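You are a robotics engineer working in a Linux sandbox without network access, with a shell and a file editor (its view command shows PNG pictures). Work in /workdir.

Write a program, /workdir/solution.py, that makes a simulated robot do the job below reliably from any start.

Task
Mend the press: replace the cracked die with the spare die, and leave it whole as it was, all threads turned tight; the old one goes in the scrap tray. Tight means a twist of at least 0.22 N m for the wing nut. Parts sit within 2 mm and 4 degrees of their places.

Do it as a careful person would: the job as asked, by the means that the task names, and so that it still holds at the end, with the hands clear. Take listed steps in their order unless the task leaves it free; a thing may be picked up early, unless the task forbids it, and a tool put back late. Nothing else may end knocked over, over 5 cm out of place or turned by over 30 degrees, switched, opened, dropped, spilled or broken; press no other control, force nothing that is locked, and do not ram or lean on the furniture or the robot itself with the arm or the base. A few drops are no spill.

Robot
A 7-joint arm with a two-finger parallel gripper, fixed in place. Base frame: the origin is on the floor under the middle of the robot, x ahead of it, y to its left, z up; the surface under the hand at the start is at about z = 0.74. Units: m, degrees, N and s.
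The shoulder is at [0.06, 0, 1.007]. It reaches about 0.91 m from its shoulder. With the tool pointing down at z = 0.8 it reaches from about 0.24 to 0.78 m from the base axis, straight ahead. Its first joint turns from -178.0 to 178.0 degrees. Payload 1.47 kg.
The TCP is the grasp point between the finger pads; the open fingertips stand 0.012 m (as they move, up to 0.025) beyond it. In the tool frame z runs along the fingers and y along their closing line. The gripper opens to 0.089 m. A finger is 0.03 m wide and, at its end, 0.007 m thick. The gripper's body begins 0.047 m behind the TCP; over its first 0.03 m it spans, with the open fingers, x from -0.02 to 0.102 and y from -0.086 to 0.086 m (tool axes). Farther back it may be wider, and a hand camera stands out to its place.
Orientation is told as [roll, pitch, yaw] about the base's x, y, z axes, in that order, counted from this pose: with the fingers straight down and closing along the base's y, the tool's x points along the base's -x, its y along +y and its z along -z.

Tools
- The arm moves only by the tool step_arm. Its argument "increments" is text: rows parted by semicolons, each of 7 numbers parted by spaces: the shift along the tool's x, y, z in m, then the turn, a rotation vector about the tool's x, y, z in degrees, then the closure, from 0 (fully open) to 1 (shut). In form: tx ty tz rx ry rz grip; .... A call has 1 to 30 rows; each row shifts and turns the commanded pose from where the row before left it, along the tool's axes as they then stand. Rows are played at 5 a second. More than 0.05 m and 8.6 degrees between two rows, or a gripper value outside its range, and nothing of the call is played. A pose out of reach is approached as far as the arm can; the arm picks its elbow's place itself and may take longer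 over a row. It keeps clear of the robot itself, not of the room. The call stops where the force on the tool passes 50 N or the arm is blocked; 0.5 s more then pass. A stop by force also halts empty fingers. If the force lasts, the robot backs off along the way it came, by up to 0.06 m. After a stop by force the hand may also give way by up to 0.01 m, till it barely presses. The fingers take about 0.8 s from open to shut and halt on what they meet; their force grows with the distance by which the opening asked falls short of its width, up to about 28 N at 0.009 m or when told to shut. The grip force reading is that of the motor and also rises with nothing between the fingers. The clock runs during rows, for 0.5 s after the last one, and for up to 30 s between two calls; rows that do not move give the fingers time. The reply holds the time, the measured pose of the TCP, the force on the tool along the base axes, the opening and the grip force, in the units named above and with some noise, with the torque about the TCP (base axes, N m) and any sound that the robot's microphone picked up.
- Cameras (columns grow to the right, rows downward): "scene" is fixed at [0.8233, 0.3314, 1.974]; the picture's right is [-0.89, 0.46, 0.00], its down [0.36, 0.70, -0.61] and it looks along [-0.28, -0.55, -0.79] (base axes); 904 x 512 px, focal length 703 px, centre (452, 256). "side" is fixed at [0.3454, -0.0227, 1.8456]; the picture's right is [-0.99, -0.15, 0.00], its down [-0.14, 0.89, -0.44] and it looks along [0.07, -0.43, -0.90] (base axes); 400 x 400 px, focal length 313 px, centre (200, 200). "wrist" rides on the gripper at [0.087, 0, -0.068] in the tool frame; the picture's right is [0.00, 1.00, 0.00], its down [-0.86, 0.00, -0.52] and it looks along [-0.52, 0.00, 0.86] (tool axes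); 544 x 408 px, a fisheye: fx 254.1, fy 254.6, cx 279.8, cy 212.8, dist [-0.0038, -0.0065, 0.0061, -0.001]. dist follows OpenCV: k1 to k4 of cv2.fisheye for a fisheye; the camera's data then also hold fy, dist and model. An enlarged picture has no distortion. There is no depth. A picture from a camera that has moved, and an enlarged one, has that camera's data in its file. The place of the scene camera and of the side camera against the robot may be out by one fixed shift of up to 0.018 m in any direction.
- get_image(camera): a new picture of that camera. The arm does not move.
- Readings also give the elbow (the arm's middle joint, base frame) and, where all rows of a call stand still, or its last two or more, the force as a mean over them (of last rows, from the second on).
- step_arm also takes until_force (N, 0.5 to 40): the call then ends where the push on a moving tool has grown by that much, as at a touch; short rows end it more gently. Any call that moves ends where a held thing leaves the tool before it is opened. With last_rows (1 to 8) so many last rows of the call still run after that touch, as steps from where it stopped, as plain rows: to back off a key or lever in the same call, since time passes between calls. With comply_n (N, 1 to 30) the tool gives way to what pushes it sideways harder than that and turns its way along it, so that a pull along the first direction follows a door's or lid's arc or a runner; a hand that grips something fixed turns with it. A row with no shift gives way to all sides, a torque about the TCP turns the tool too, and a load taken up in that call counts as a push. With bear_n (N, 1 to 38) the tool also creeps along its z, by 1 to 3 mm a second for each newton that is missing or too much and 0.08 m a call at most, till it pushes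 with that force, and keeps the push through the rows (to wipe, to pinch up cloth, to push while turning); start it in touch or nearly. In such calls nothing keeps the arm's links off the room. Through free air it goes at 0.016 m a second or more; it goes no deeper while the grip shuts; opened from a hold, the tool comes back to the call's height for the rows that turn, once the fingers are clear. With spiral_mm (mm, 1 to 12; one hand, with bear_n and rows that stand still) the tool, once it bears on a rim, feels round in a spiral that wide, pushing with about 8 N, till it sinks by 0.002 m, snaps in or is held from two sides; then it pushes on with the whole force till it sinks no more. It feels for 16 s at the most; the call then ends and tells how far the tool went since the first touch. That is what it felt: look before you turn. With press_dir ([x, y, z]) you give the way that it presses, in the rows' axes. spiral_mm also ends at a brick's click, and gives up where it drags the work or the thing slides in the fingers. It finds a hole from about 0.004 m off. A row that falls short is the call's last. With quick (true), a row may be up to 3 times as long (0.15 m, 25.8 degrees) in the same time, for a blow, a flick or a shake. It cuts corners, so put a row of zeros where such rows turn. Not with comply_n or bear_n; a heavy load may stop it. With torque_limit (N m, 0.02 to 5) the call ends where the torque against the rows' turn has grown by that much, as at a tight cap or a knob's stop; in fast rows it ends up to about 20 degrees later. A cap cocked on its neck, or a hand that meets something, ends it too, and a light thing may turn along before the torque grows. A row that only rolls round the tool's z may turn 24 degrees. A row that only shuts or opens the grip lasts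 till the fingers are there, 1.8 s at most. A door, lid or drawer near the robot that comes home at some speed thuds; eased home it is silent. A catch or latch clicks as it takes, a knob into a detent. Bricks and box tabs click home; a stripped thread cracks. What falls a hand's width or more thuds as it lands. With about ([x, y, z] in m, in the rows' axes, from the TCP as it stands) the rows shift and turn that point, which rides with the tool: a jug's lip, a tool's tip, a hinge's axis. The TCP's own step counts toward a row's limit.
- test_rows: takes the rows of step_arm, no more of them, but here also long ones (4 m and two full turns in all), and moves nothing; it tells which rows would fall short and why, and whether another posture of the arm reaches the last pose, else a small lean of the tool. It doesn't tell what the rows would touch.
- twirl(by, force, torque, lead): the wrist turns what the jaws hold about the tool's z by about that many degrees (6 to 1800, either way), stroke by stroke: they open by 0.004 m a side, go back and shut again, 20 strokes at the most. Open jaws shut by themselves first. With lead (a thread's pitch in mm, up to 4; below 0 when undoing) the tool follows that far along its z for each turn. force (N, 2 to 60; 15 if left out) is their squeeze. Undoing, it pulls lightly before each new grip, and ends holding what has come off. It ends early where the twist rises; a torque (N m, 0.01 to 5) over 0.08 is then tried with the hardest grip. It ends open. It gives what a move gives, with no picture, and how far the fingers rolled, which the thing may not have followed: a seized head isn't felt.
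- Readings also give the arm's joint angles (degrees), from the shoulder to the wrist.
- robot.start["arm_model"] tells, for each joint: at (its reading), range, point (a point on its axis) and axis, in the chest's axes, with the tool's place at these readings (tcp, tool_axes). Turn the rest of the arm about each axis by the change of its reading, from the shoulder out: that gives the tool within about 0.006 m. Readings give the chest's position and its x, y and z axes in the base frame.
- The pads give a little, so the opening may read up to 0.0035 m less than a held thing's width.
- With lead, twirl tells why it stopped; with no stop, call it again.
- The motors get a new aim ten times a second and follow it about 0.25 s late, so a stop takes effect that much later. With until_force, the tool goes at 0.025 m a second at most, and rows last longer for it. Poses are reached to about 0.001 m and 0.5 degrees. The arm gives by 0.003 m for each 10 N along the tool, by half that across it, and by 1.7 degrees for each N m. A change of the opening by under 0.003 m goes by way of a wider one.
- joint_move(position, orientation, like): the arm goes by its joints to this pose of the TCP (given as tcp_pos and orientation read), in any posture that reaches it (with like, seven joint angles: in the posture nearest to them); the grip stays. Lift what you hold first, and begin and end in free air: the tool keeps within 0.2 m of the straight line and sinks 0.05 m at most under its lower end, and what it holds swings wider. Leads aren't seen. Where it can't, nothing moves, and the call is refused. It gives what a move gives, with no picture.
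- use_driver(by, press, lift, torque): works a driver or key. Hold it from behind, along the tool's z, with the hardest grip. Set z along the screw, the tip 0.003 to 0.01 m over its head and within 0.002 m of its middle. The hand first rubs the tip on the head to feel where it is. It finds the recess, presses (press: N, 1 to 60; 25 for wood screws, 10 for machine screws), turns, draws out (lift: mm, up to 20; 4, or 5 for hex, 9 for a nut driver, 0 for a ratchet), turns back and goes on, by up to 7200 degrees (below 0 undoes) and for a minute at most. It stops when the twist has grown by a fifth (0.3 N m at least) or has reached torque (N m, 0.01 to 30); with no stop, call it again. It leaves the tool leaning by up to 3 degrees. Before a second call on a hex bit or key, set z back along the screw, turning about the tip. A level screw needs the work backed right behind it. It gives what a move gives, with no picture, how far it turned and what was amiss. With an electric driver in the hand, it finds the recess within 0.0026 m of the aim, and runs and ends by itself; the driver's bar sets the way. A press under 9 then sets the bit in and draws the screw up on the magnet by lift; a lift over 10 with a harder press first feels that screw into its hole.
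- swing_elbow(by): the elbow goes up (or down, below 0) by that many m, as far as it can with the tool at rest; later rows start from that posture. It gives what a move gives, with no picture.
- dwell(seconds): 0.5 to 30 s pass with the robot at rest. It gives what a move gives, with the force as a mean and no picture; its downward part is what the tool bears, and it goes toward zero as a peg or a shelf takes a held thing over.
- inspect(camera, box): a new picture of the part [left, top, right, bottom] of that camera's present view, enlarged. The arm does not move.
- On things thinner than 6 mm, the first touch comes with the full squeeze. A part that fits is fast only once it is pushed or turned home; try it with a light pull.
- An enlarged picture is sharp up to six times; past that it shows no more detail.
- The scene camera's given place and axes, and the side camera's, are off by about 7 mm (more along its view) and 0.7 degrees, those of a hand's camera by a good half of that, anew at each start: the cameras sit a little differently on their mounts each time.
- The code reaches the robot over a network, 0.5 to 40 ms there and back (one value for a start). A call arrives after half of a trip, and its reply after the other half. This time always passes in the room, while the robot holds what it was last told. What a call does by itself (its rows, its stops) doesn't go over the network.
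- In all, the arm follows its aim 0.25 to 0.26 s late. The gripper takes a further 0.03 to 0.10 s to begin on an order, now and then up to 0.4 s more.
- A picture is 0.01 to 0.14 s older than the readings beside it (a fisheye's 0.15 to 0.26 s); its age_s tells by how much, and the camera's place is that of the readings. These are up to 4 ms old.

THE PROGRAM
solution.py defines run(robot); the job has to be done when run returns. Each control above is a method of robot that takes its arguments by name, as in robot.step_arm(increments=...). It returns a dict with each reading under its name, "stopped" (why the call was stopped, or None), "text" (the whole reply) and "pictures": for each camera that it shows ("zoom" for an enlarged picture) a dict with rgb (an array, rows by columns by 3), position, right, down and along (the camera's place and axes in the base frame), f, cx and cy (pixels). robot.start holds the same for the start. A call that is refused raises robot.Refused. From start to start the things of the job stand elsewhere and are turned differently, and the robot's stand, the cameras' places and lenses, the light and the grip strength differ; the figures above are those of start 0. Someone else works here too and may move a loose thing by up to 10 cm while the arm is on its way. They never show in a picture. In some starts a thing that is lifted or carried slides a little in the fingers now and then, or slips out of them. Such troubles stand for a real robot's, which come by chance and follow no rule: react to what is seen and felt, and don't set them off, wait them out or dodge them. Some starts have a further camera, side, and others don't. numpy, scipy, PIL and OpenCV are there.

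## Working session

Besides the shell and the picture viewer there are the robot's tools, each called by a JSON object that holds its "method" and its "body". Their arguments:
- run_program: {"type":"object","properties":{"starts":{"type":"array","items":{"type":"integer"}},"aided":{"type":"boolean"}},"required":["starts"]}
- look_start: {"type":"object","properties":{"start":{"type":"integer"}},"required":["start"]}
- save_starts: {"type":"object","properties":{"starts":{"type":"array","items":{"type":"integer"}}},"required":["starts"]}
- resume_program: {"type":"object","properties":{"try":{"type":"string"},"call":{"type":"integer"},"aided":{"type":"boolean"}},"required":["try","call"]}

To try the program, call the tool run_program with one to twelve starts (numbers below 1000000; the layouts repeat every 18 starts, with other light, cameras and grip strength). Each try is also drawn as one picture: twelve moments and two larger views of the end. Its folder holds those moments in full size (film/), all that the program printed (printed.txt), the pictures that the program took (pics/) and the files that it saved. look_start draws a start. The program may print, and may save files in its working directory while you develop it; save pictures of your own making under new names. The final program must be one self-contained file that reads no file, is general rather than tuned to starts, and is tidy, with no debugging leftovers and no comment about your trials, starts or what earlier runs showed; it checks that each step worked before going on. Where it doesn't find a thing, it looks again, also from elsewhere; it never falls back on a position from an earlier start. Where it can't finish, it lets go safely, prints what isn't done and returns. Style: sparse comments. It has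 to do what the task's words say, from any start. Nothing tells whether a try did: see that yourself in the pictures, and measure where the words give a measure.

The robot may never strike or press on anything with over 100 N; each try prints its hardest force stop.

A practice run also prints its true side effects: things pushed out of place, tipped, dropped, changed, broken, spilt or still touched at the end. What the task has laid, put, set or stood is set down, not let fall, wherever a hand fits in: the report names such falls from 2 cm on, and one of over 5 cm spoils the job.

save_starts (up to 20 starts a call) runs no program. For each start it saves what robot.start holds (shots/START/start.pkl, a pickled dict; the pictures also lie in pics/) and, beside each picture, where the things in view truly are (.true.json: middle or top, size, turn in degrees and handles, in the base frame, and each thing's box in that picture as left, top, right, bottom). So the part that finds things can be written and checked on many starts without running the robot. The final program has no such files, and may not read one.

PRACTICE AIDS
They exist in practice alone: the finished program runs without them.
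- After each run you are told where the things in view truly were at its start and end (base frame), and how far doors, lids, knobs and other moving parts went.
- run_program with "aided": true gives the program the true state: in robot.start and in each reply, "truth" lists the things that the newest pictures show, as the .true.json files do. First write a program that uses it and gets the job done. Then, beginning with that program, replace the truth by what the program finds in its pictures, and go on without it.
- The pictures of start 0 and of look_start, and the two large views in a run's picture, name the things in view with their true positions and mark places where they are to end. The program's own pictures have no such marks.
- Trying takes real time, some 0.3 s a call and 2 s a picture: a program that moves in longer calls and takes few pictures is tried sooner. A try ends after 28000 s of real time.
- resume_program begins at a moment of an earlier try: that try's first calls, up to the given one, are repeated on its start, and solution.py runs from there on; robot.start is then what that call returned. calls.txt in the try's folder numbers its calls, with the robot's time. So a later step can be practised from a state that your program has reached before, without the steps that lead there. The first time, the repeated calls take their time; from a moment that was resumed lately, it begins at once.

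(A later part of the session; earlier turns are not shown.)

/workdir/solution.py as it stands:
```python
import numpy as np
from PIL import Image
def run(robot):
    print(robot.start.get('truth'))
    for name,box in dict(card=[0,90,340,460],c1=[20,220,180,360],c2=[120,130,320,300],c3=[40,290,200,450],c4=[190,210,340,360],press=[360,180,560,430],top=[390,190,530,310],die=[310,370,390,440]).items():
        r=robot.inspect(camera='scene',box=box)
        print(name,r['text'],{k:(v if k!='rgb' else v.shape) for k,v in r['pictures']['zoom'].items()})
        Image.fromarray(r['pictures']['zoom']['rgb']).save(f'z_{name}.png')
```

```bash
cd /workdir; ls -R runs | head -50; head -c 2500 runs/002_start13/printed.txt; cat runs/002_start13/calls.txt; python3 -c "
from PIL import Image
M=Image.new('RGB',(904*2,512*2))
for i,n in enumerate(['c1','c2','c3','c4']): M.paste(Image.open(f'runs/002_start13/z_{n}.png'),(904*(i%2),512*(i//2)))
M.save('/tmp/a.png')
M=Image.new('RGB',(904*2,512*2))
for i,n in enumerate(['card','press','top','die']): M.paste(Image.open(f'runs/002_start13/z_{n}.png'),(904*(i%2),512*(i//2)))
M.save('/tmp/b.png')
"
```

```text
runs:
002_start13

runs/002_start13:
calls.txt
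film
film.png
pics
printed.txt
solution.py
z_c1.png
z_c2.png
z_c3.png
z_c4.png
z_card.png
z_die.png
z_press.png
z_top.png

runs/002_start13/film:
00_0s.png
01_0s.png
02_0s.png
03_0s.png
04_0s.png
05_0s.png
06_2s.png
07_2s.png
08_2s.png
09_2s.png
10_2s.png
11_2s.png

runs/002_start13/pics:
000_scene.json
000_scene.png
000_side.json
000_side.png
000_wrist.json
000_wrist.png
001_zoom.json
001_zoom.png
002_zoom.json
002_zoom.png
003_zoom.json
003_zoom.png
004_zoom.json
004_zoom.png
005_zoom.json
005_zoom.png
[{'name': 'spare die', 'centre': [0.582, -0.272, 0.751], 'size': [0.046, 0.046, 0.022], 'yaw': -110.0, 'tilt': 0, 'foot_top_z': [0.74, 0.762]}, {'name': 'brass barrel', 'centre': [0.438, -0.375, 0.862], 'size': [0.054, 0.054, 0.088], 'yaw': -135.0, 'tilt': 0, 'foot_top_z': [0.818, 0.906]}, {'name': 'press bridge', 'centre': [0.438, -0.375, 0.936], 'size': [0.15, 0.112, 0.097], 'yaw': -135.0, 'tilt': 0, 'foot_top_z': [0.888, 0.985]}, {'name': 'wing nut', 'centre': [0.481, -0.332, 0.929], 'size': [0.039, 0.018, 0.022], 'yaw': -135.0, 'tilt': 0, 'foot_top_z': [0.918, 0.939]}, {'name': 'wing nut', 'centre': [0.396, -0.417, 0.929], 'size': [0.039, 0.018, 0.022], 'yaw': -135.0, 'tilt': 0, 'foot_top_z': [0.918, 0.939]}, {'name': 'scrap tray', 'top': [0.279, -0.527, 0.744], 'size': [0.114, 0.114], 'yaw': -135.0}, {'name': 'scrap tray', 'centre': [0.279, -0.527, 0.755], 'size': [0.12, 0.12, 0.03], 'yaw': -135.0, 'tilt': 0, 'foot_top_z': [0.74, 0.77]}, {'name': 'press stand', 'centre': [0.438, -0.375, 0.836], 'size': [0.19, 0.12, 0.191], 'yaw': -135.0, 'tilt': 0, 'foot_top_z': [0.74, 0.931]}]
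card 1.38 times; it has an f, cx and cy of its own {'position': array([0.433 , 0.2981, 1.4977]), 'right': array([-0.9992, -0.039 ,  0.    ]), 'down': array([-0.0248,  0.6355, -0.7717]), 'along': array([ 0.0301, -0.7711, -0.636 ]), 'f': 973.3, 'cx': 625.5, 'cy': 229.7, 'age_s': 0.048, 'rgb': (512, 904, 3)}
c1 3.66 times; it has an f, cx and cy of its own {'position': array([0.433 , 0.2981, 1.4977]), 'right': array([-0.9992, -0.039 ,  0.    ]), 'down': array([-0.0248,  0.6355, -0.7717]), 'along': array([ 0.0301, -0.7711, -0.636 ]), 'f': 2572.3, 'cx': 1653.0, 'cy': 131.7, 'age_s': 0.026, 'rgb': (512, 904, 3)}
c2 3.01 times; it has an f, cx and cy of its own {'position': array([0.433 , 0.2981, 1.4977]), 'right': array([-0.9992, -0.039 ,  0.    ]), 'down': array([-0.0248,  0.6355, -0.7717]), 'along': array([ 0.0301, -0.7711, -0.636 ]), 'f': 2118.3, 'cx': 1150.7, 'cy': 379.5, 'age_s': 0.036, 'rgb': (512, 904, 3)}
c3 3.20 times; it has an f, cx and cy of its own {'position': array([0.433 , 0.2981, 1.4977]), 'right': array([-0.9992, -0.039 ,  0.    ]), 'down': array([-0.0248,  0.6355, -0.7717]), 'along': array([ 0.0301, -0.7711, -0.636 ]), 'f': 2250.7, 'cx': 1446.4, 'cy': -108.8, 'age_s': 0.03, 'rgb': (512, 904, 3)}
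c4 3.41 times; it has an f, cx and cy of its own {'position': array([0.433 , 0.2981, 1.4977]), 'right': array([-0.9992, -0.039 ,  0.    ]), 'down': array([-0.0248,  0.6355,1 0.0 s inspect
2 0.3 s inspect
3 0.7 s inspect
4 0.9 s inspect
5 1.2 s inspect
6 1.4 s inspect
7 1.7 s inspect
8 2.0 s inspect
```

View /tmp/a.png

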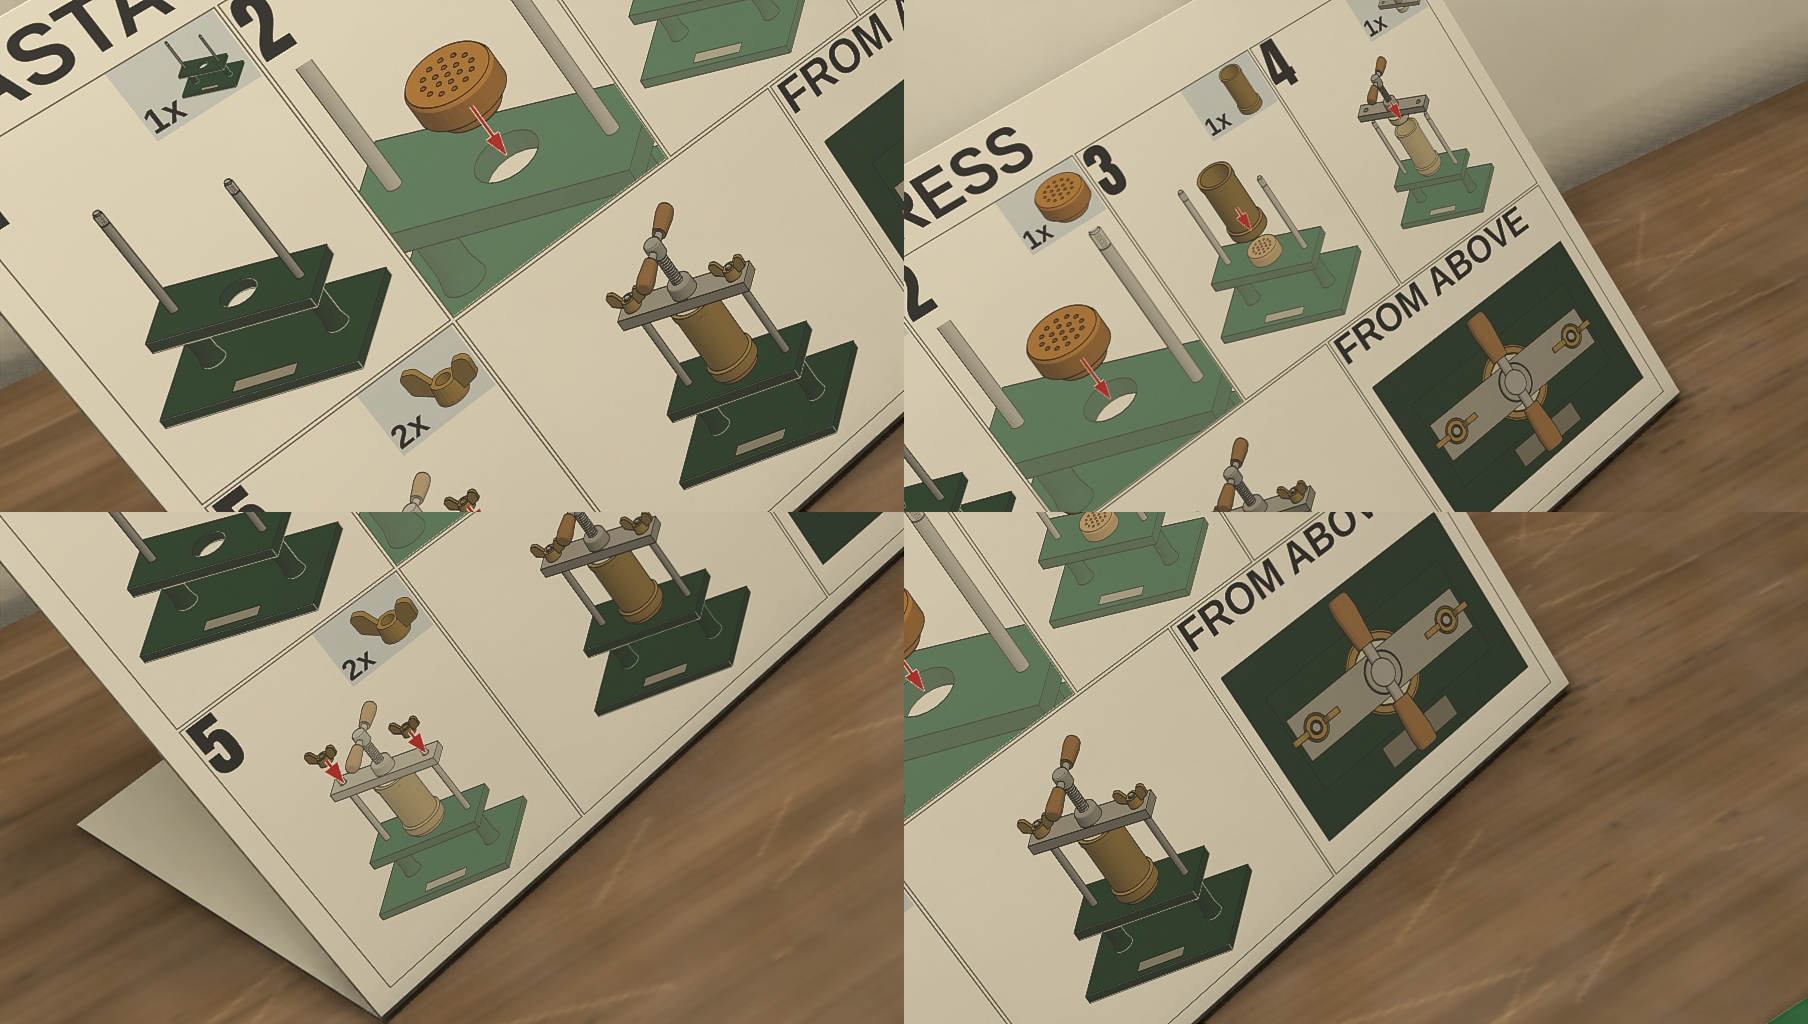

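View /tmp/b.png

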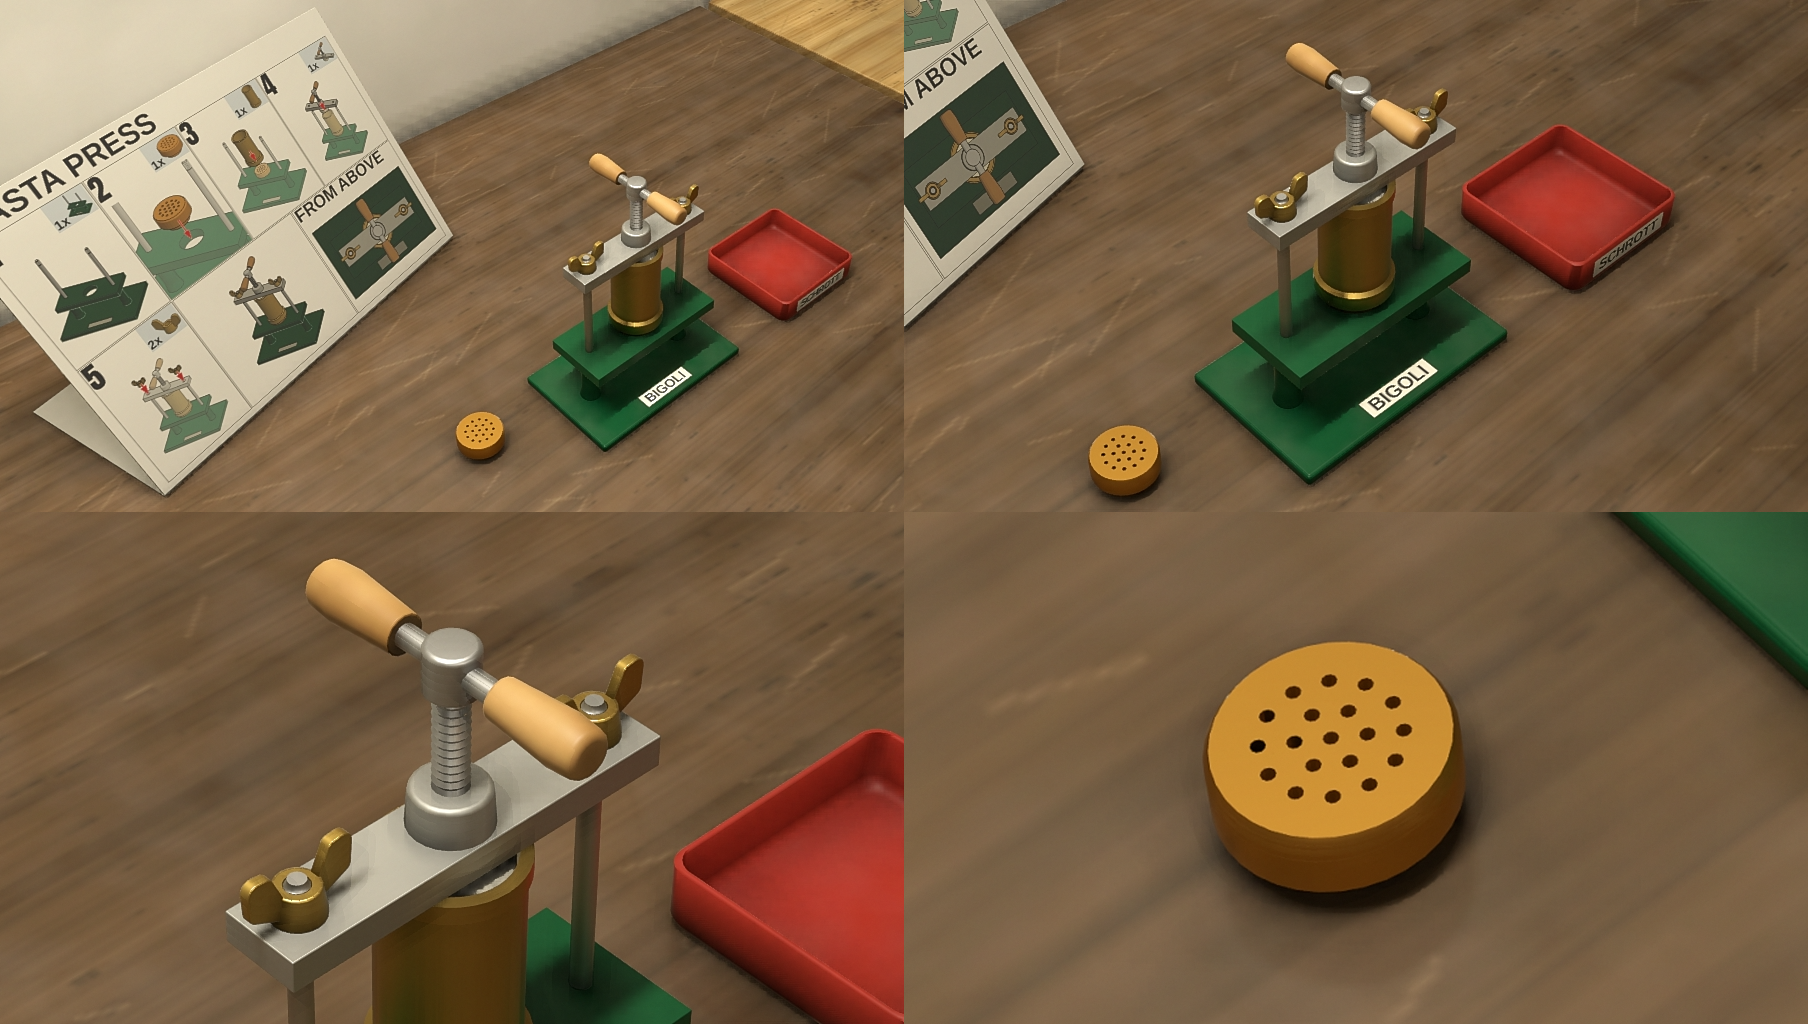

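```bash
mkdir -p /workdir/dev; cd /workdir; cat > dev/lib0.py <<'E'
import numpy as np, pickle, time
from scipy.spatial.transform import Rotation as Rot
from PIL import Image
R0=np.diag([-1.,1.,-1.])
def down(yaw): return Rot.from_euler('z',yaw,degrees=True).as_matrix()@R0
class Arm:
    def __init__(s,robot):
        s.r=robot; s.last=robot.start; s.grip=0. if robot.start['opening']>0.085 else 1.; s.log=[]
    @property
    def p(s): return np.array(s.last['tcp_pos'])
    @property
    def R(s): return Rot.from_euler('xyz',s.last['orientation'],degrees=True).as_matrix()@R0
    def show(s,tag=''):
        l=s.last
        print(tag,'t',l['t'],'p',l['tcp_pos'],'o',l['orientation'],'F',l['contact_force'],'M',l['moment'],'op',l['opening'],'gf',l['gripper_force'],'stop',l['stopped'],'j7',l['joint angles'][6])
    def rows(s,rows,**k):
        txt='; '.join(' '.join(f'{v:.5f}' for v in r) for r in rows)
        s.last=s.r.step_arm(increments=txt,**k); return s.last
    def move(s,p=None,R=None,grip=None,step=0.03,ang=8,tail=1,**k):
        p0,Ra=s.p,s.R
        p=p0 if p is None else np.array(p,float); R=Ra if R is None else R
        if grip is not None: s.grip=grip
        rv=Rot.from_matrix(Ra.T@R).as_rotvec(degrees=True)
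        n=max(1,int(np.ceil(max(np.linalg.norm(p-p0)/step,np.linalg.norm(rv)/ang))))
        rows=[];Rc=Ra
        for i in range(n):
            rows.append([*(Rc.T@(p-p0)/n),*(rv/n),s.grip]); Rc=Rc@Rot.from_rotvec(rv/n,degrees=True).as_matrix()
        rows+=[[0,0,0,0,0,0,s.grip]]*tail
        for i in range(0,len(rows),30):
            s.rows(rows[i:i+30],**k)
            if s.last['stopped']: break
        return s.last
    def hold(s,grip=None,n=3,**k):
        if grip is not None: s.grip=grip
        return s.rows([[0,0,0,0,0,0,s.grip]]*n,**k)
    def snap(s,name,cam='wrist',box=None):
        r=s.r.get_image(camera=cam) if box is None else s.r.inspect(camera=cam,box=[int(b) for b in box])
        pic=list(r['pictures'].values())[0]
        d=dict(pic=dict(pic),last={k:v for k,v in s.last.items() if k!='pictures'},truth=r.get('truth'))
        pickle.dump(d,open(name+'.pkl','wb'))
        return pic
def project(c,P):
    P=np.atleast_2d(P)-c['position']
    q=P@np.array([c['right'],c['down'],c['along']]).T
    if c.get('model')=='fisheye':
        r=np.hypot(q[:,0],q[:,1]); th=np.arctan2(r,q[:,2]); k=c['dist']
        d=th*(1+k[0]*th**2+k[1]*th**4+k[2]*th**6+k[3]*th**8)/np.maximum(r,1e-9)
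        return np.c_[c['f']*q[:,0]*d+c['cx'],c['fy']*q[:,1]*d+c['cy']]
    return np.c_[c['f']*q[:,0]/q[:,2]+c['cx'],c['f']*q[:,1]/q[:,2]+c['cy']]
def truth(r,name): return [t for t in r['truth'] if t['name']==name]
E
cat dev/lib0.py - > solution.py <<'E'
def run(robot):
    a=Arm(robot)
    c=np.array(truth(robot.start,'brass barrel')[0]['centre']); 
    t0=time.time()
    r=a.move([c[0],c[1],1.08],down(45)); print(r['text'], r.keys(), list(r['pictures']), time.time()-t0)
    for i,yaw in enumerate([-45,45,135]):
        R=down(yaw)
        a.move(np.array([c[0],c[1],1.04])+R[:,0]*0.0,R); a.show(); a.hold(); a.show()
        w=a.snap(f'w{i}')
        u=project(w,[c[0],c[1],0.88])[0]
        a.snap(f'z{i}',box=[u[0]-120,u[1]-90,u[0]+120,u[1]+90])
        u=project(w,[c[0],c[1],0.93])[0]
        a.snap(f'y{i}',box=[u[0]-60,u[1]-45,u[0]+60,u[1]+45])
    for g in [0,0.25,0.5,0.75,0.9,1]:
        r=a.hold(g,1); a.show(f'g{g}'); a.snap(f'g{int(g*100)}')
    print(r['text'])
    print(robot.dwell(seconds=1)['text'])
    print(robot.test_rows(increments='0 0 0 0 0 300 0')['text'])
    print(robot.test_rows(increments='0 0 0 0 0 -100 0'))
E
```

```text
(no output)
```

{"method": "run_program", "body": {"starts": [13], "aided": true}}

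```text
start 13: the program ran to its end; ended at 23 s after 31 calls; force stops 0; side effects: none; picture: runs/003_start13/film.png
truly, at the start (base frame, m): spare die middle [0.582, -0.272, 0.751], turned -110.0 degrees; brass barrel middle [0.438, -0.375, 0.862], turned -135.0 degrees; press bridge middle [0.438, -0.375, 0.936], turned -135.0 degrees; wing nut middle [0.481, -0.332, 0.929], turned -135.0 degrees; wing nut middle [0.396, -0.417, 0.929], turned -135.0 degrees; scrap tray top [0.279, -0.527, 0.744], turned -135.0 degrees; scrap tray middle [0.279, -0.527, 0.755], turned -135.0 degrees; press stand middle [0.438, -0.375, 0.836], turned -135.0 degrees
truly, at the end (base frame, m): spare die middle [0.582, -0.272, 0.751], turned -110.0 degrees; brass barrel middle [0.438, -0.375, 0.862], turned -135.0 degrees; press bridge middle [0.438, -0.375, 0.936], turned -135.0 degrees; wing nut middle [0.481, -0.332, 0.929], turned -135.0 degrees; wing nut middle [0.396, -0.417, 0.929], turned -135.0 degrees; scrap tray top [0.279, -0.527, 0.744], turned -135.0 degrees; press stand middle [0.438, -0.375, 0.836], turned -135.0 degrees; scrap tray middle [0.279, -0.527, 0.755], turned -135.0 degrees
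0.0217 gf 0.1 stop None j7 -2.5
g0.9 t 20.5 p [0.4375, -0.3738, 1.039] o [0.3, 0.3, 135.2] F [-0.1, 0.1, 0.3] M [0.0, 0.01, 0.01] op 0.0081 gf 0.1 stop None j7 -2.5
g1 t 21.4 p [0.4375, -0.3738, 1.039] o [0.3, 0.3, 135.2] F [0.0, -0.5, -1.0] M [0.02, -0.03, -0.01] op 0.0 gf 22.2 stop None j7 -2.5
t: 21.4
tcp_pos: [0.4375, -0.3738, 1.039]
orientation: [0.3, 0.3, 135.2]
contact_force: [0.0, -0.5, -1.0]
mean force: [0.08, -0.07, 0.09]
moment: [0.02, -0.03, -0.01]
opening: 0.0
gripper_force: 22.2
joint angles: [-25.9, 10.7, -20.9, 92.8, 3.6, 76.9, -2.5]
elbow: [0.1465, -0.0601, 1.2877]
joints allow a turn about the tool's z of: [180.0, -170.0]
chest position: [0.0, -0.0, 1.007]
chest axes: [[1.0, 0.0, 0.0], [0.0, 1.0, 0.0], [0.0, 0.0, 1.0]]
t: 22.9
tcp_pos: [0.4375, -0.3738, 1.039]
orientation: [0.3, 0.3, 135.2]
contact_force: [0.6, -0.2, -0.3]
mean force: [-0.05, -0.05, 0.05]
moment: [0.0, 0.02, -0.03]
opening: 0.0
gripper_force: 22.6
joint angles: [-25.9, 10.7, -20.9, 92.8, 3.6, 76.9, -2.5]
elbow: [0.1465, -0.0601, 1.2877]
chest position: [0.0, -0.0, 1.007]
chest axes: [[1.0, 0.0, 0.0], [0.0, 1.0, 0.0], [0.0, 0.0, 1.0]]
would fall short: row 1 (row 1: joint 7 at its end (1 is at the shoulder); short by 0.0 m and 81.0 degrees; another posture of the arm reaches the last pose)
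{'stopped': None, 'text': 'every row is in reach', 'every row is in reach': '', 'truth': [{'name': 'spare die', 'centre': [0.582, -0.272, 0.751], 'size': [0.046, 0.046, 0.022], 'yaw': -110.0, 'tilt': 0, 'foot_top_z': [0.74, 0.762]}, {'name': 'brass barrel', 'centre': [0.438, -0.375, 0.862], 'size': [0.054, 0.054, 0.088], 'yaw': -135.0, 'tilt': 0, 'foot_top_z': [0.818, 0.906]}, {'name': 'press bridge', 'centre': [0.438, -0.375, 0.936], 'size': [0.15, 0.112, 0.097], 'yaw': -135.0, 'tilt': 0, 'foot_top_z': [0.888, 0.985]}, {'name': 'wing nut', 'centre': [0.481, -0.332, 0.929], 'size': [0.039, 0.018, 0.022], 'yaw': -135.0, 'tilt': 0, 'foot_top_z': [0.918, 0.939]}, {'name': 'wing nut', 'centre': [0.396, -0.417, 0.929], 'size': [0.039, 0.018, 0.022], 'yaw': -135.0, 'tilt': 0, 'foot_top_z': [0.918, 0.939]}, {'name': 'scrap tray', 'top': [0.279, -0.527, 0.744], 'size': [0.114, 0.114], 'yaw': -135.0}, {'name': 'press stand', 'centre': [0.438, -0.375, 0.836], 'size': [0.19, 0.12, 0.191], 'yaw': -135.0, 'tilt': 0, 'foot_top_z': [0.74, 0.931]}, {'name': 'scrap tray', 'centre': [0.279, -0.527, 0.755], 'size': [0.12, 0.12, 0.03], 'yaw': -135.0, 'tilt': 0, 'foot_top_z': [0.74, 0.77]}], 'pictures': {}}
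```

```bash
cd /workdir; cut -c1-400 runs/003_start13/printed.txt | head -40; cat runs/003_start13/calls.txt | head -40; ls runs/003_start13 runs/003_start13/pics
cat > dev/mont.py <<'E'
import sys,pickle
from PIL import Image, ImageDraw
# usage: mont.py out cols width files...
out,cols,w=sys.argv[1],int(sys.argv[2]),int(sys.argv[3]); fs=sys.argv[4:]
ims=[]
for f in fs:
    im=Image.fromarray(pickle.load(open(f,'rb'))['pic']['rgb']) if f.endswith('pkl') else Image.open(f).convert('RGB')
    im=im.resize((w,int(im.height*w/im.width)),Image.LANCZOS); ImageDraw.Draw(im).text((3,3),f.split('/')[-1],fill=(255,255,0)); ims.append(im)
h=max(i.height for i in ims); M=Image.new('RGB',(w*cols,h*((len(ims)+cols-1)//cols)))
for i,im in enumerate(ims): M.paste(im,(w*(i%cols),h*(i//cols)))
M.save(out)
E
cd runs/003_start13; python3 ../../dev/mont.py /tmp/a.png 3 544 w?.pkl z?.pkl g0.pkl g50.pkl g100.pkl
```

```text
t: 2.5
tcp_pos: [0.4375, -0.3757, 1.0798]
orientation: [0.2, -0.1, 45.0]
contact_force: [-0.2, 1.0, 0.2]
moment: [-0.01, 0.0, 0.02]
opening: 0.0888
gripper_force: 0.0
joint angles: [-52.9, 11.4, 9.2, 84.5, -1.7, 84.4, 91.4]
elbow: [0.1284, -0.0813, 1.2821]
joints allow a turn about the tool's z of: [80.0, -270.0]
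chest position: [0.0, -0.0, 1.007]
chest axes: [[1.0, 0.0, 0.0], [0.0, 1.0, 0.0], [0.0, 0.0, 1.0]] dict_keys(['stopped', 'text', 't', 'tcp_pos', 'orientation', 'contact_force', 'moment', 'opening', 'gripper_force', 'joint angles', 'elbow', "joints allow a turn about the tool's z of", 'chest position', 'chest axes', 'truth', 'pictures']) [] 1.293867588043213
 t 5.8 p [0.4389, -0.3748, 1.0401] o [0.0, -0.2, -44.8] F [0.3, 0.9, -0.5] M [0.02, -0.01, 0.03] op 0.0888 gf 0.0 stop None j7 174.8
 t 7.0 p [0.4387, -0.3749, 1.0399] o [0.0, -0.1, -44.8] F [0.4, 0.4, -1.1] M [0.0, -0.03, -0.03] op 0.0888 gf 0.0 stop None j7 174.7
 t 10.1 p [0.438, -0.3742, 1.0407] o [0.0, -0.2, 44.7] F [-0.9, 0.7, -0.2] M [0.02, 0.01, 0.0] op 0.0888 gf 0.0 stop None j7 86.5
 t 11.2 p [0.4378, -0.3745, 1.0407] o [0.0, -0.2, 44.6] F [-0.4, 0.6, 0.4] M [0.04, 0.0, -0.02] op 0.0888 gf 0.0 stop None j7 86.6
 t 14.4 p [0.4374, -0.3738, 1.0389] o [0.3, 0.3, 135.3] F [0.4, 0.3, 0.0] M [-0.02, 0.01, -0.02] op 0.0888 gf 0.1 stop None j7 -2.6
 t 15.5 p [0.4375, -0.3738, 1.039] o [0.3, 0.3, 135.2] F [-0.3, 0.1, 0.4] M [0.03, -0.01, 0.01] op 0.0888 gf 0.0 stop None j7 -2.5
g0 t 16.3 p [0.4375, -0.3738, 1.039] o [0.3, 0.3, 135.2] F [-1.0, 0.7, 0.6] M [0.0, 0.01, 0.0] op 0.0888 gf 0.0 stop None j7 -2.5
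g0.25 t 17.5 p [0.4375, -0.3738, 1.039] o [0.3, 0.3, 135.2] F [0.5, 0.4, 0.6] M [0.03, 0.0, 0.0] op 0.0667 gf 0.1 stop None j7 -2.5
g0.5 t 18.4 p [0.4375, -0.3738, 1.039] o [0.3, 0.3, 135.2] F [0.5, -0.7, 0.5] M [0.01, 0.0, -0.03] op 0.044 gf 0.1 stop None j7 -2.5
g0.75 t 19.5 p [0.4375, -0.3738, 1.039] o [0.3, 0.3, 135.2] F [-0.5, 0.0, -0.4] M [0.0, 0.03, 0.0] op 0.0217 gf 0.1 stop None j7 -2.5
g0.9 t 20.5 p [0.4375, -0.3738, 1.039] o [0.3, 0.3, 135.2] F [-0.1, 0.1, 0.3] M [0.0, 0.01, 0.01] op 0.0081 gf 0.1 stop None j7 -2.5
g1 t 21.4 p [0.4375, -0.3738, 1.039] o [0.3, 0.3, 135.2] F [0.0, -0.5, -1.0] M [0.02, -0.03, -0.01] op 0.0 gf 22.2 stop None j7 -2.5
t: 21.4
tcp_pos: [0.4375, -0.3738, 1.039]
orientation: [0.3, 0.3, 135.2]
contact_force: [0.0, -0.5, -1.0]
mean force: [0.08, -0.07, 0.09]
moment: [0.02, -0.03, -0.01]
opening: 0.0
gripper_force: 22.2
joint angles: [-25.9, 10.7, -20.9, 92.8, 3.6, 76.9, -2.5]
elbow: [0.1465, -0.0601, 1.2877]
joints allow a turn about the tool's z of: [180.0, -170.0]
chest position: [0.0, -0.0, 1.007]
chest axes: [[1.0, 0.0, 0.0], [0.0, 1.0, 0.0], [0.0, 0.0, 1.0]]
t: 22.9
tcp_pos: [0.4375, -0.3738, 1.039]
orientation: [0.3, 0.3, 135.2]
1 2.5 s step_arm
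2 5.8 s step_arm
3 7.0 s step_arm
4 7.0 s get_image
5 7.0 s inspect
6 7.0 s inspect
7 10.1 s step_arm
8 11.2 s step_arm
9 11.2 s get_image
10 11.3 s inspect
11 11.3 s inspect
12 14.4 s step_arm
13 15.5 s step_arm
14 15.6 s get_image
15 15.6 s inspect
16 15.6 s inspect
17 16.3 s step_arm
18 16.3 s get_image
19 17.5 s step_arm
20 17.5 s get_image
21 18.4 s step_arm
22 18.4 s get_image
23 19.5 s step_arm
24 19.6 s get_image
25 20.5 s step_arm
26 20.5 s get_image
27 21.4 s step_arm
28 21.4 s get_image
29 22.9 s dwell
30 23.0 s test_rows
31 23.0 s test_rows
runs/003_start13:
calls.txt
film
film.png
g0.pkl
g100.pkl
g25.pkl
g50.pkl
g75.pkl
g90.pkl
pics
printed.txt
solution.py
w0.pkl
w1.pkl
w2.pkl
y0.pkl
y1.pkl
y2.pkl
z0.pkl
z1.pkl
z2.pkl

runs/003_start13/pics:
000_scene.json
000_scene.png
000_side.json
000_side.png
000_wrist.json
000_wrist.png
005_wrist.json
005_wrist.png
006_zoom.json
006_zoom.png
007_zoom.json
007_zoom.png
011_wrist.json
011_wrist.png
012_zoom.json
012_zoom.png
013_zoom.json
013_zoom.png
016_wrist.json
016_wrist.png
017_zoom.json
017_zoom.png
018_zoom.json
018_zoom.png
021_wrist.json
021_wrist.png
023_wrist.json
023_wrist.png
025_wrist.json
025_wrist.png
027_wrist.json
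027_wrist.png
029_wrist.json
029_wrist.png
032_wrist.json
032_wrist.png
```

View /tmp/a.png

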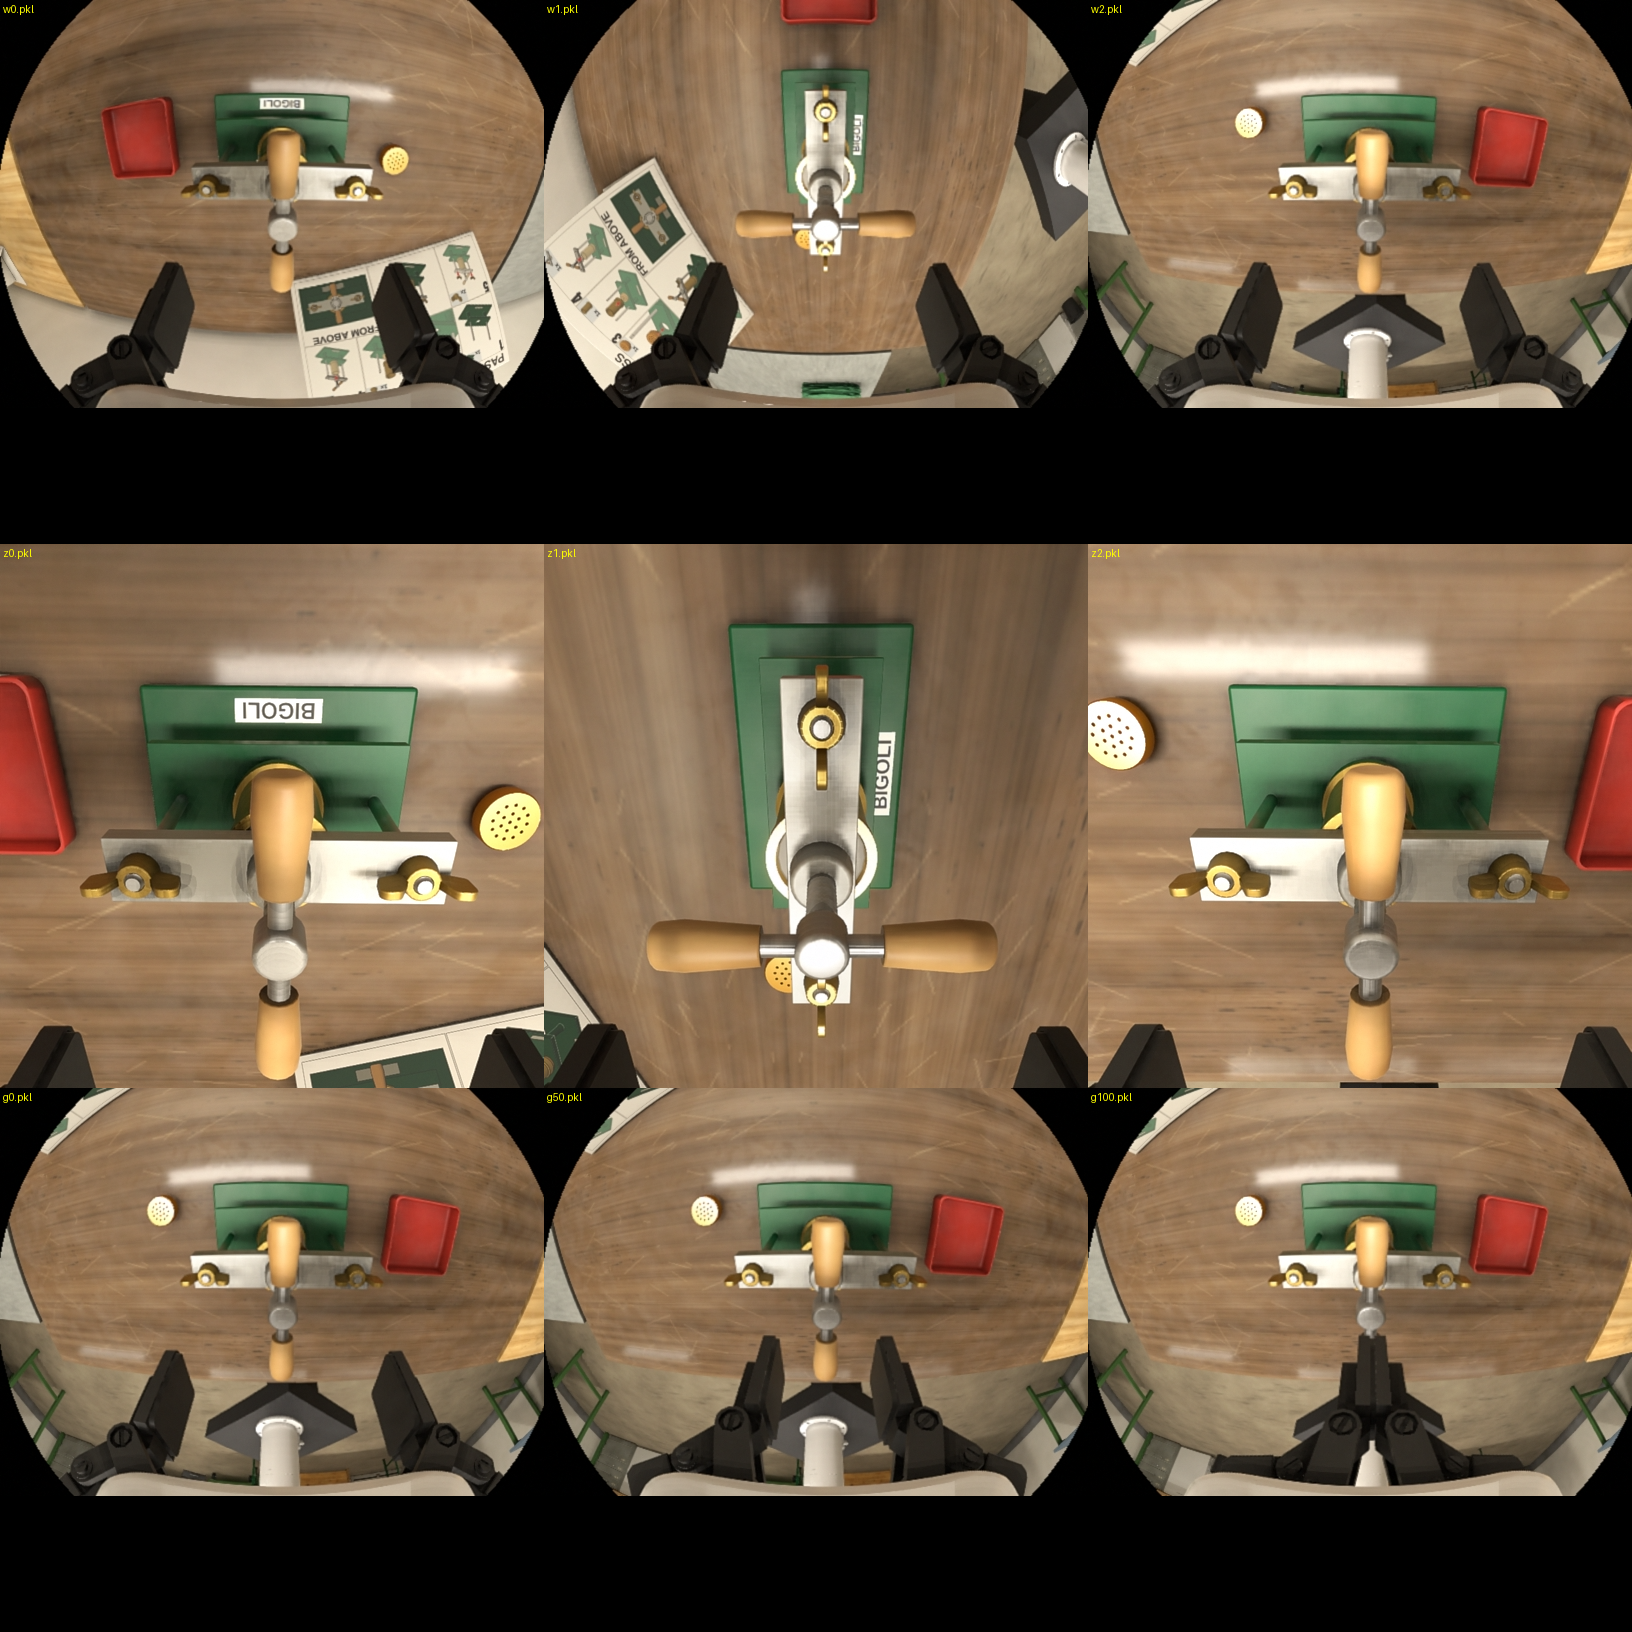

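```bash
cd /workdir; cat runs/003_start13/pics/011_wrist.json; echo; cat runs/003_start13/pics/013_zoom.json; echo
cat >> dev/lib0.py <<'E'
def zoom(a,name,P,half=0.06,cam='scene'):
    c=a.r.start['pictures'].get(cam) if cam!='wrist' else None
    if c is None:
        R=a.R
        c=dict(position=a.p+R@[0.087,0,-0.068],right=R@[0,1,0],down=R@[-0.8556,0,-0.5178],along=R@[-0.5178,0,0.8556],f=254.1,fy=254.6,cx=279.8,cy=212.8,dist=[0,0,0,0],model='fisheye')
        if cam!='wrist': c=a.fixed.setdefault(cam,None) or a.r.get_image(camera=cam)['pictures'][cam]; a.fixed[cam]=c
    u=project(c,P)[0]; h=half*c['f']/np.linalg.norm(np.array(P)-c['position'])
    return a.snap(name,cam,[u[0]-h,u[1]-h,u[0]+h,u[1]+h])
Arm.fixed={}
E
cat dev/lib0.py - > solution.py <<'E'
def run(robot):
    a=Arm(robot)
    c=np.array(truth(robot.start,'brass barrel')[0]['centre']); 
    nuts=[np.array(t['centre']) for t in truth(robot.start,'wing nut')]
    a.move([0.40,-0.18,1.1],down(45),tail=2); a.move([0.40,-0.18,0.80],tail=2); a.show('A')
    for k in range(3): a.hold(n=1); a.show('hold')
    for d in [0.0003]*5+[-0.0003]*5:
        a.rows([[d,0,0,0,0,0,0],[0]*7]); a.show(f'dx {d}')
    for d in [0.0003]*4+[-0.0003]*4:
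        a.rows([[0,d,0,0,0,0,0],[0]*7]); a.show(f'dy {d}')
    for d in [0.2]*3+[-0.2]*3:
        a.rows([[0,0,0,d,0,0,0],[0]*7]); a.show(f'rx {d}')
    for g in [0,0.3,0.5,0.7,0.85,1]:
        a.move([0.40,-0.18,0.775],down(45),grip=g,tail=3)
        r=a.rows([[0,0,0.002,0,0,0,g]]*15,until_force=3); a.show(f'touch {g}')
        a.hold(n=3); a.show('   after'); print(a.last.get('mean force'))
    print(r['text'])
    zoom(a,'tip',a.p+[0,0,0.03],0.09)
    a.move([0.40,-0.18,1.04],down(45),grip=0.7)
    n=nuts[0]
    a.move([n[0],n[1],1.0],down(45),tail=2); a.move([n[0],n[1],0.947],down(45),step=0.01,tail=2,until_force=5); a.show('at nut')
    zoom(a,'s0',n+[0,0,0.03],0.09); zoom(a,'w0',n,0.04,'wrist')
    a.hold(1,1); a.hold(n=4); a.show('shut'); print(a.last['mean force'])
    zoom(a,'s1',n+[0,0,0.03],0.09); zoom(a,'w1',n,0.04,'wrist')
    for k in range(3):
        a.last=robot.twirl(by=-720,force=20,lead=-1.25); print(a.last['text']); print(truth(a.last,'wing nut'))
        zoom(a,f's2{k}',n+[0,0,0.03],0.09); zoom(a,f'w2{k}',n,0.04,'wrist')
        if a.last['gripper_force']>3: break
E
```

```text
{"position": [0.3754, -0.4362, 1.1077], "right": [-0.7023, 0.7119, 0.0001], "down": [0.6084, 0.6001, 0.5194], "along": [0.3697, 0.3648, -0.8546], "f": 254.1, "cx": 279.8, "cy": 212.8, "fy": 254.6, "dist": [-0.0038, -0.0065, 0.0061, -0.001], "model": "fisheye", "age_s": 0.197}
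{"position": [0.3754, -0.4362, 1.1077], "right": [-0.7023, 0.7119, 0.0001], "down": [0.6084, 0.6, 0.5194], "along": [0.3697, 0.3648, -0.8546], "f": 1102.7, "cx": 275.6, "cy": 376.1, "age_s": 0.204}
```

{"method": "run_program", "body": {"starts": [13], "aided": true}}

```text
start 13: the program crashed; ended at 58 s after 48 calls; force stops 0; side effects: none; picture: runs/004_start13/film.png
truly, at the start (base frame, m): spare die middle [0.582, -0.272, 0.751], turned -110.0 degrees; brass barrel middle [0.438, -0.375, 0.862], turned -135.0 degrees; press bridge middle [0.438, -0.375, 0.936], turned -135.0 degrees; wing nut middle [0.481, -0.332, 0.929], turned -135.0 degrees; wing nut middle [0.396, -0.417, 0.929], turned -135.0 degrees; scrap tray top [0.279, -0.527, 0.744], turned -135.0 degrees; scrap tray middle [0.279, -0.527, 0.755], turned -135.0 degrees; press stand middle [0.438, -0.375, 0.836], turned -135.0 degrees
truly, at the end (base frame, m): spare die middle [0.582, -0.272, 0.751], turned -110.0 degrees; brass barrel middle [0.438, -0.375, 0.862], turned -135.0 degrees; press bridge middle [0.438, -0.375, 0.936], turned -135.0 degrees; wing nut middle [0.481, -0.332, 0.929], turned -135.0 degrees; wing nut middle [0.396, -0.417, 0.929], turned -135.0 degrees; scrap tray top [0.279, -0.527, 0.744], turned -135.0 degrees; press stand middle [0.438, -0.375, 0.836], turned -135.0 degrees; scrap tray middle [0.279, -0.527, 0.755], turned -135.0 degrees
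f 0.1 stop None j7 112.2
[0.05, 0.17, 0.57]
touch 0.85 t 52.5 p [0.3997, -0.1797, 0.7653] o [-0.4, -0.2, 44.8] F [0.4, 0.4, 0.8] M [0.04, 0.02, -0.02] op 0.0126 gf 0.0 stop stopped in row 8: the force on the tool changed by as much as was asked; the commanded pose now lies on the row's line, as far along as the tool got j7 112.1
   after t 53.7 p [0.3997, -0.1797, 0.7653] o [-0.4, -0.2, 44.8] F [-0.4, -0.6, -0.2] M [0.01, -0.03, 0.02] op 0.0126 gf 0.0 stop None j7 112.0
[0.05, -0.17, 0.42]
touch 1 t 57.0 p [0.4, -0.1797, 0.7645] o [-0.1, 0.2, 44.9] F [-0.7, -0.5, 0.3] M [0.02, 0.03, -0.01] op 0.0002 gf 21.9 stop stopped in row 7: the force on the tool changed by as much as was asked; the commanded pose now lies on the row's line, as far along as the tool got j7 112.6
   after t 58.1 p [0.4, -0.1797, 0.7645] o [-0.1, 0.2, 44.8] F [1.0, 0.5, -0.5] M [0.02, 0.03, 0.01] op 0.0002 gf 22.5 stop None j7 112.7
[0.01, 0.08, 0.3]
t: 57.0
tcp_pos: [0.4, -0.1797, 0.7645]
orientation: [-0.1, 0.2, 44.9]
contact_force: [-0.7, -0.5, 0.3]
moment: [0.02, 0.03, -0.01]
opening: 0.0002
gripper_force: 21.9
joint angles: [-47.5, 8.8, 18.8, 146.7, -7.1, 25.1, 112.6]
elbow: [0.1361, -0.0592, 1.2875]
joints allow a turn about the tool's z of: [70.0, -330.0]
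chest position: [0.0, -0.0, 1.007]
chest axes: [[1.0, 0.0, 0.0], [0.0, 1.0, 0.0], [0.0, 0.0, 1.0]]
stopped in row 7: the force on the tool changed by as much as was asked; the commanded pose now lies on the row's line, as far along as the tool got
Traceback (most recent call last):
  File "solution.py", line 77, in run
    zoom(a,'tip',a.p+[0,0,0.03],0.09)
    ~~~~^^^^^^^^^^^^^^^^^^^^^^^^^^^^^
  File "solution.py", line 58, in zoom
    return a.snap(name,cam,[u[0]-h,u[1]-h,u[0]+h,u[1]+h])
           ~~~~~~^^^^^^^^^^^^^^^^^^^^^^^^^^^^^^^^^^^^^^^^
  File "solution.py", line 37, in snap
    r=s.r.get_image(camera=cam) if box is None else s.r.inspect(camera=cam,box=[int(b) for b in box])
                                                    ~~~~~~~~~~~^^^^^^^^^^^^^^^^^^^^^^^^^^^^^^^^^^^^^^
Refused: 537 is not a number from 0 to 512
```

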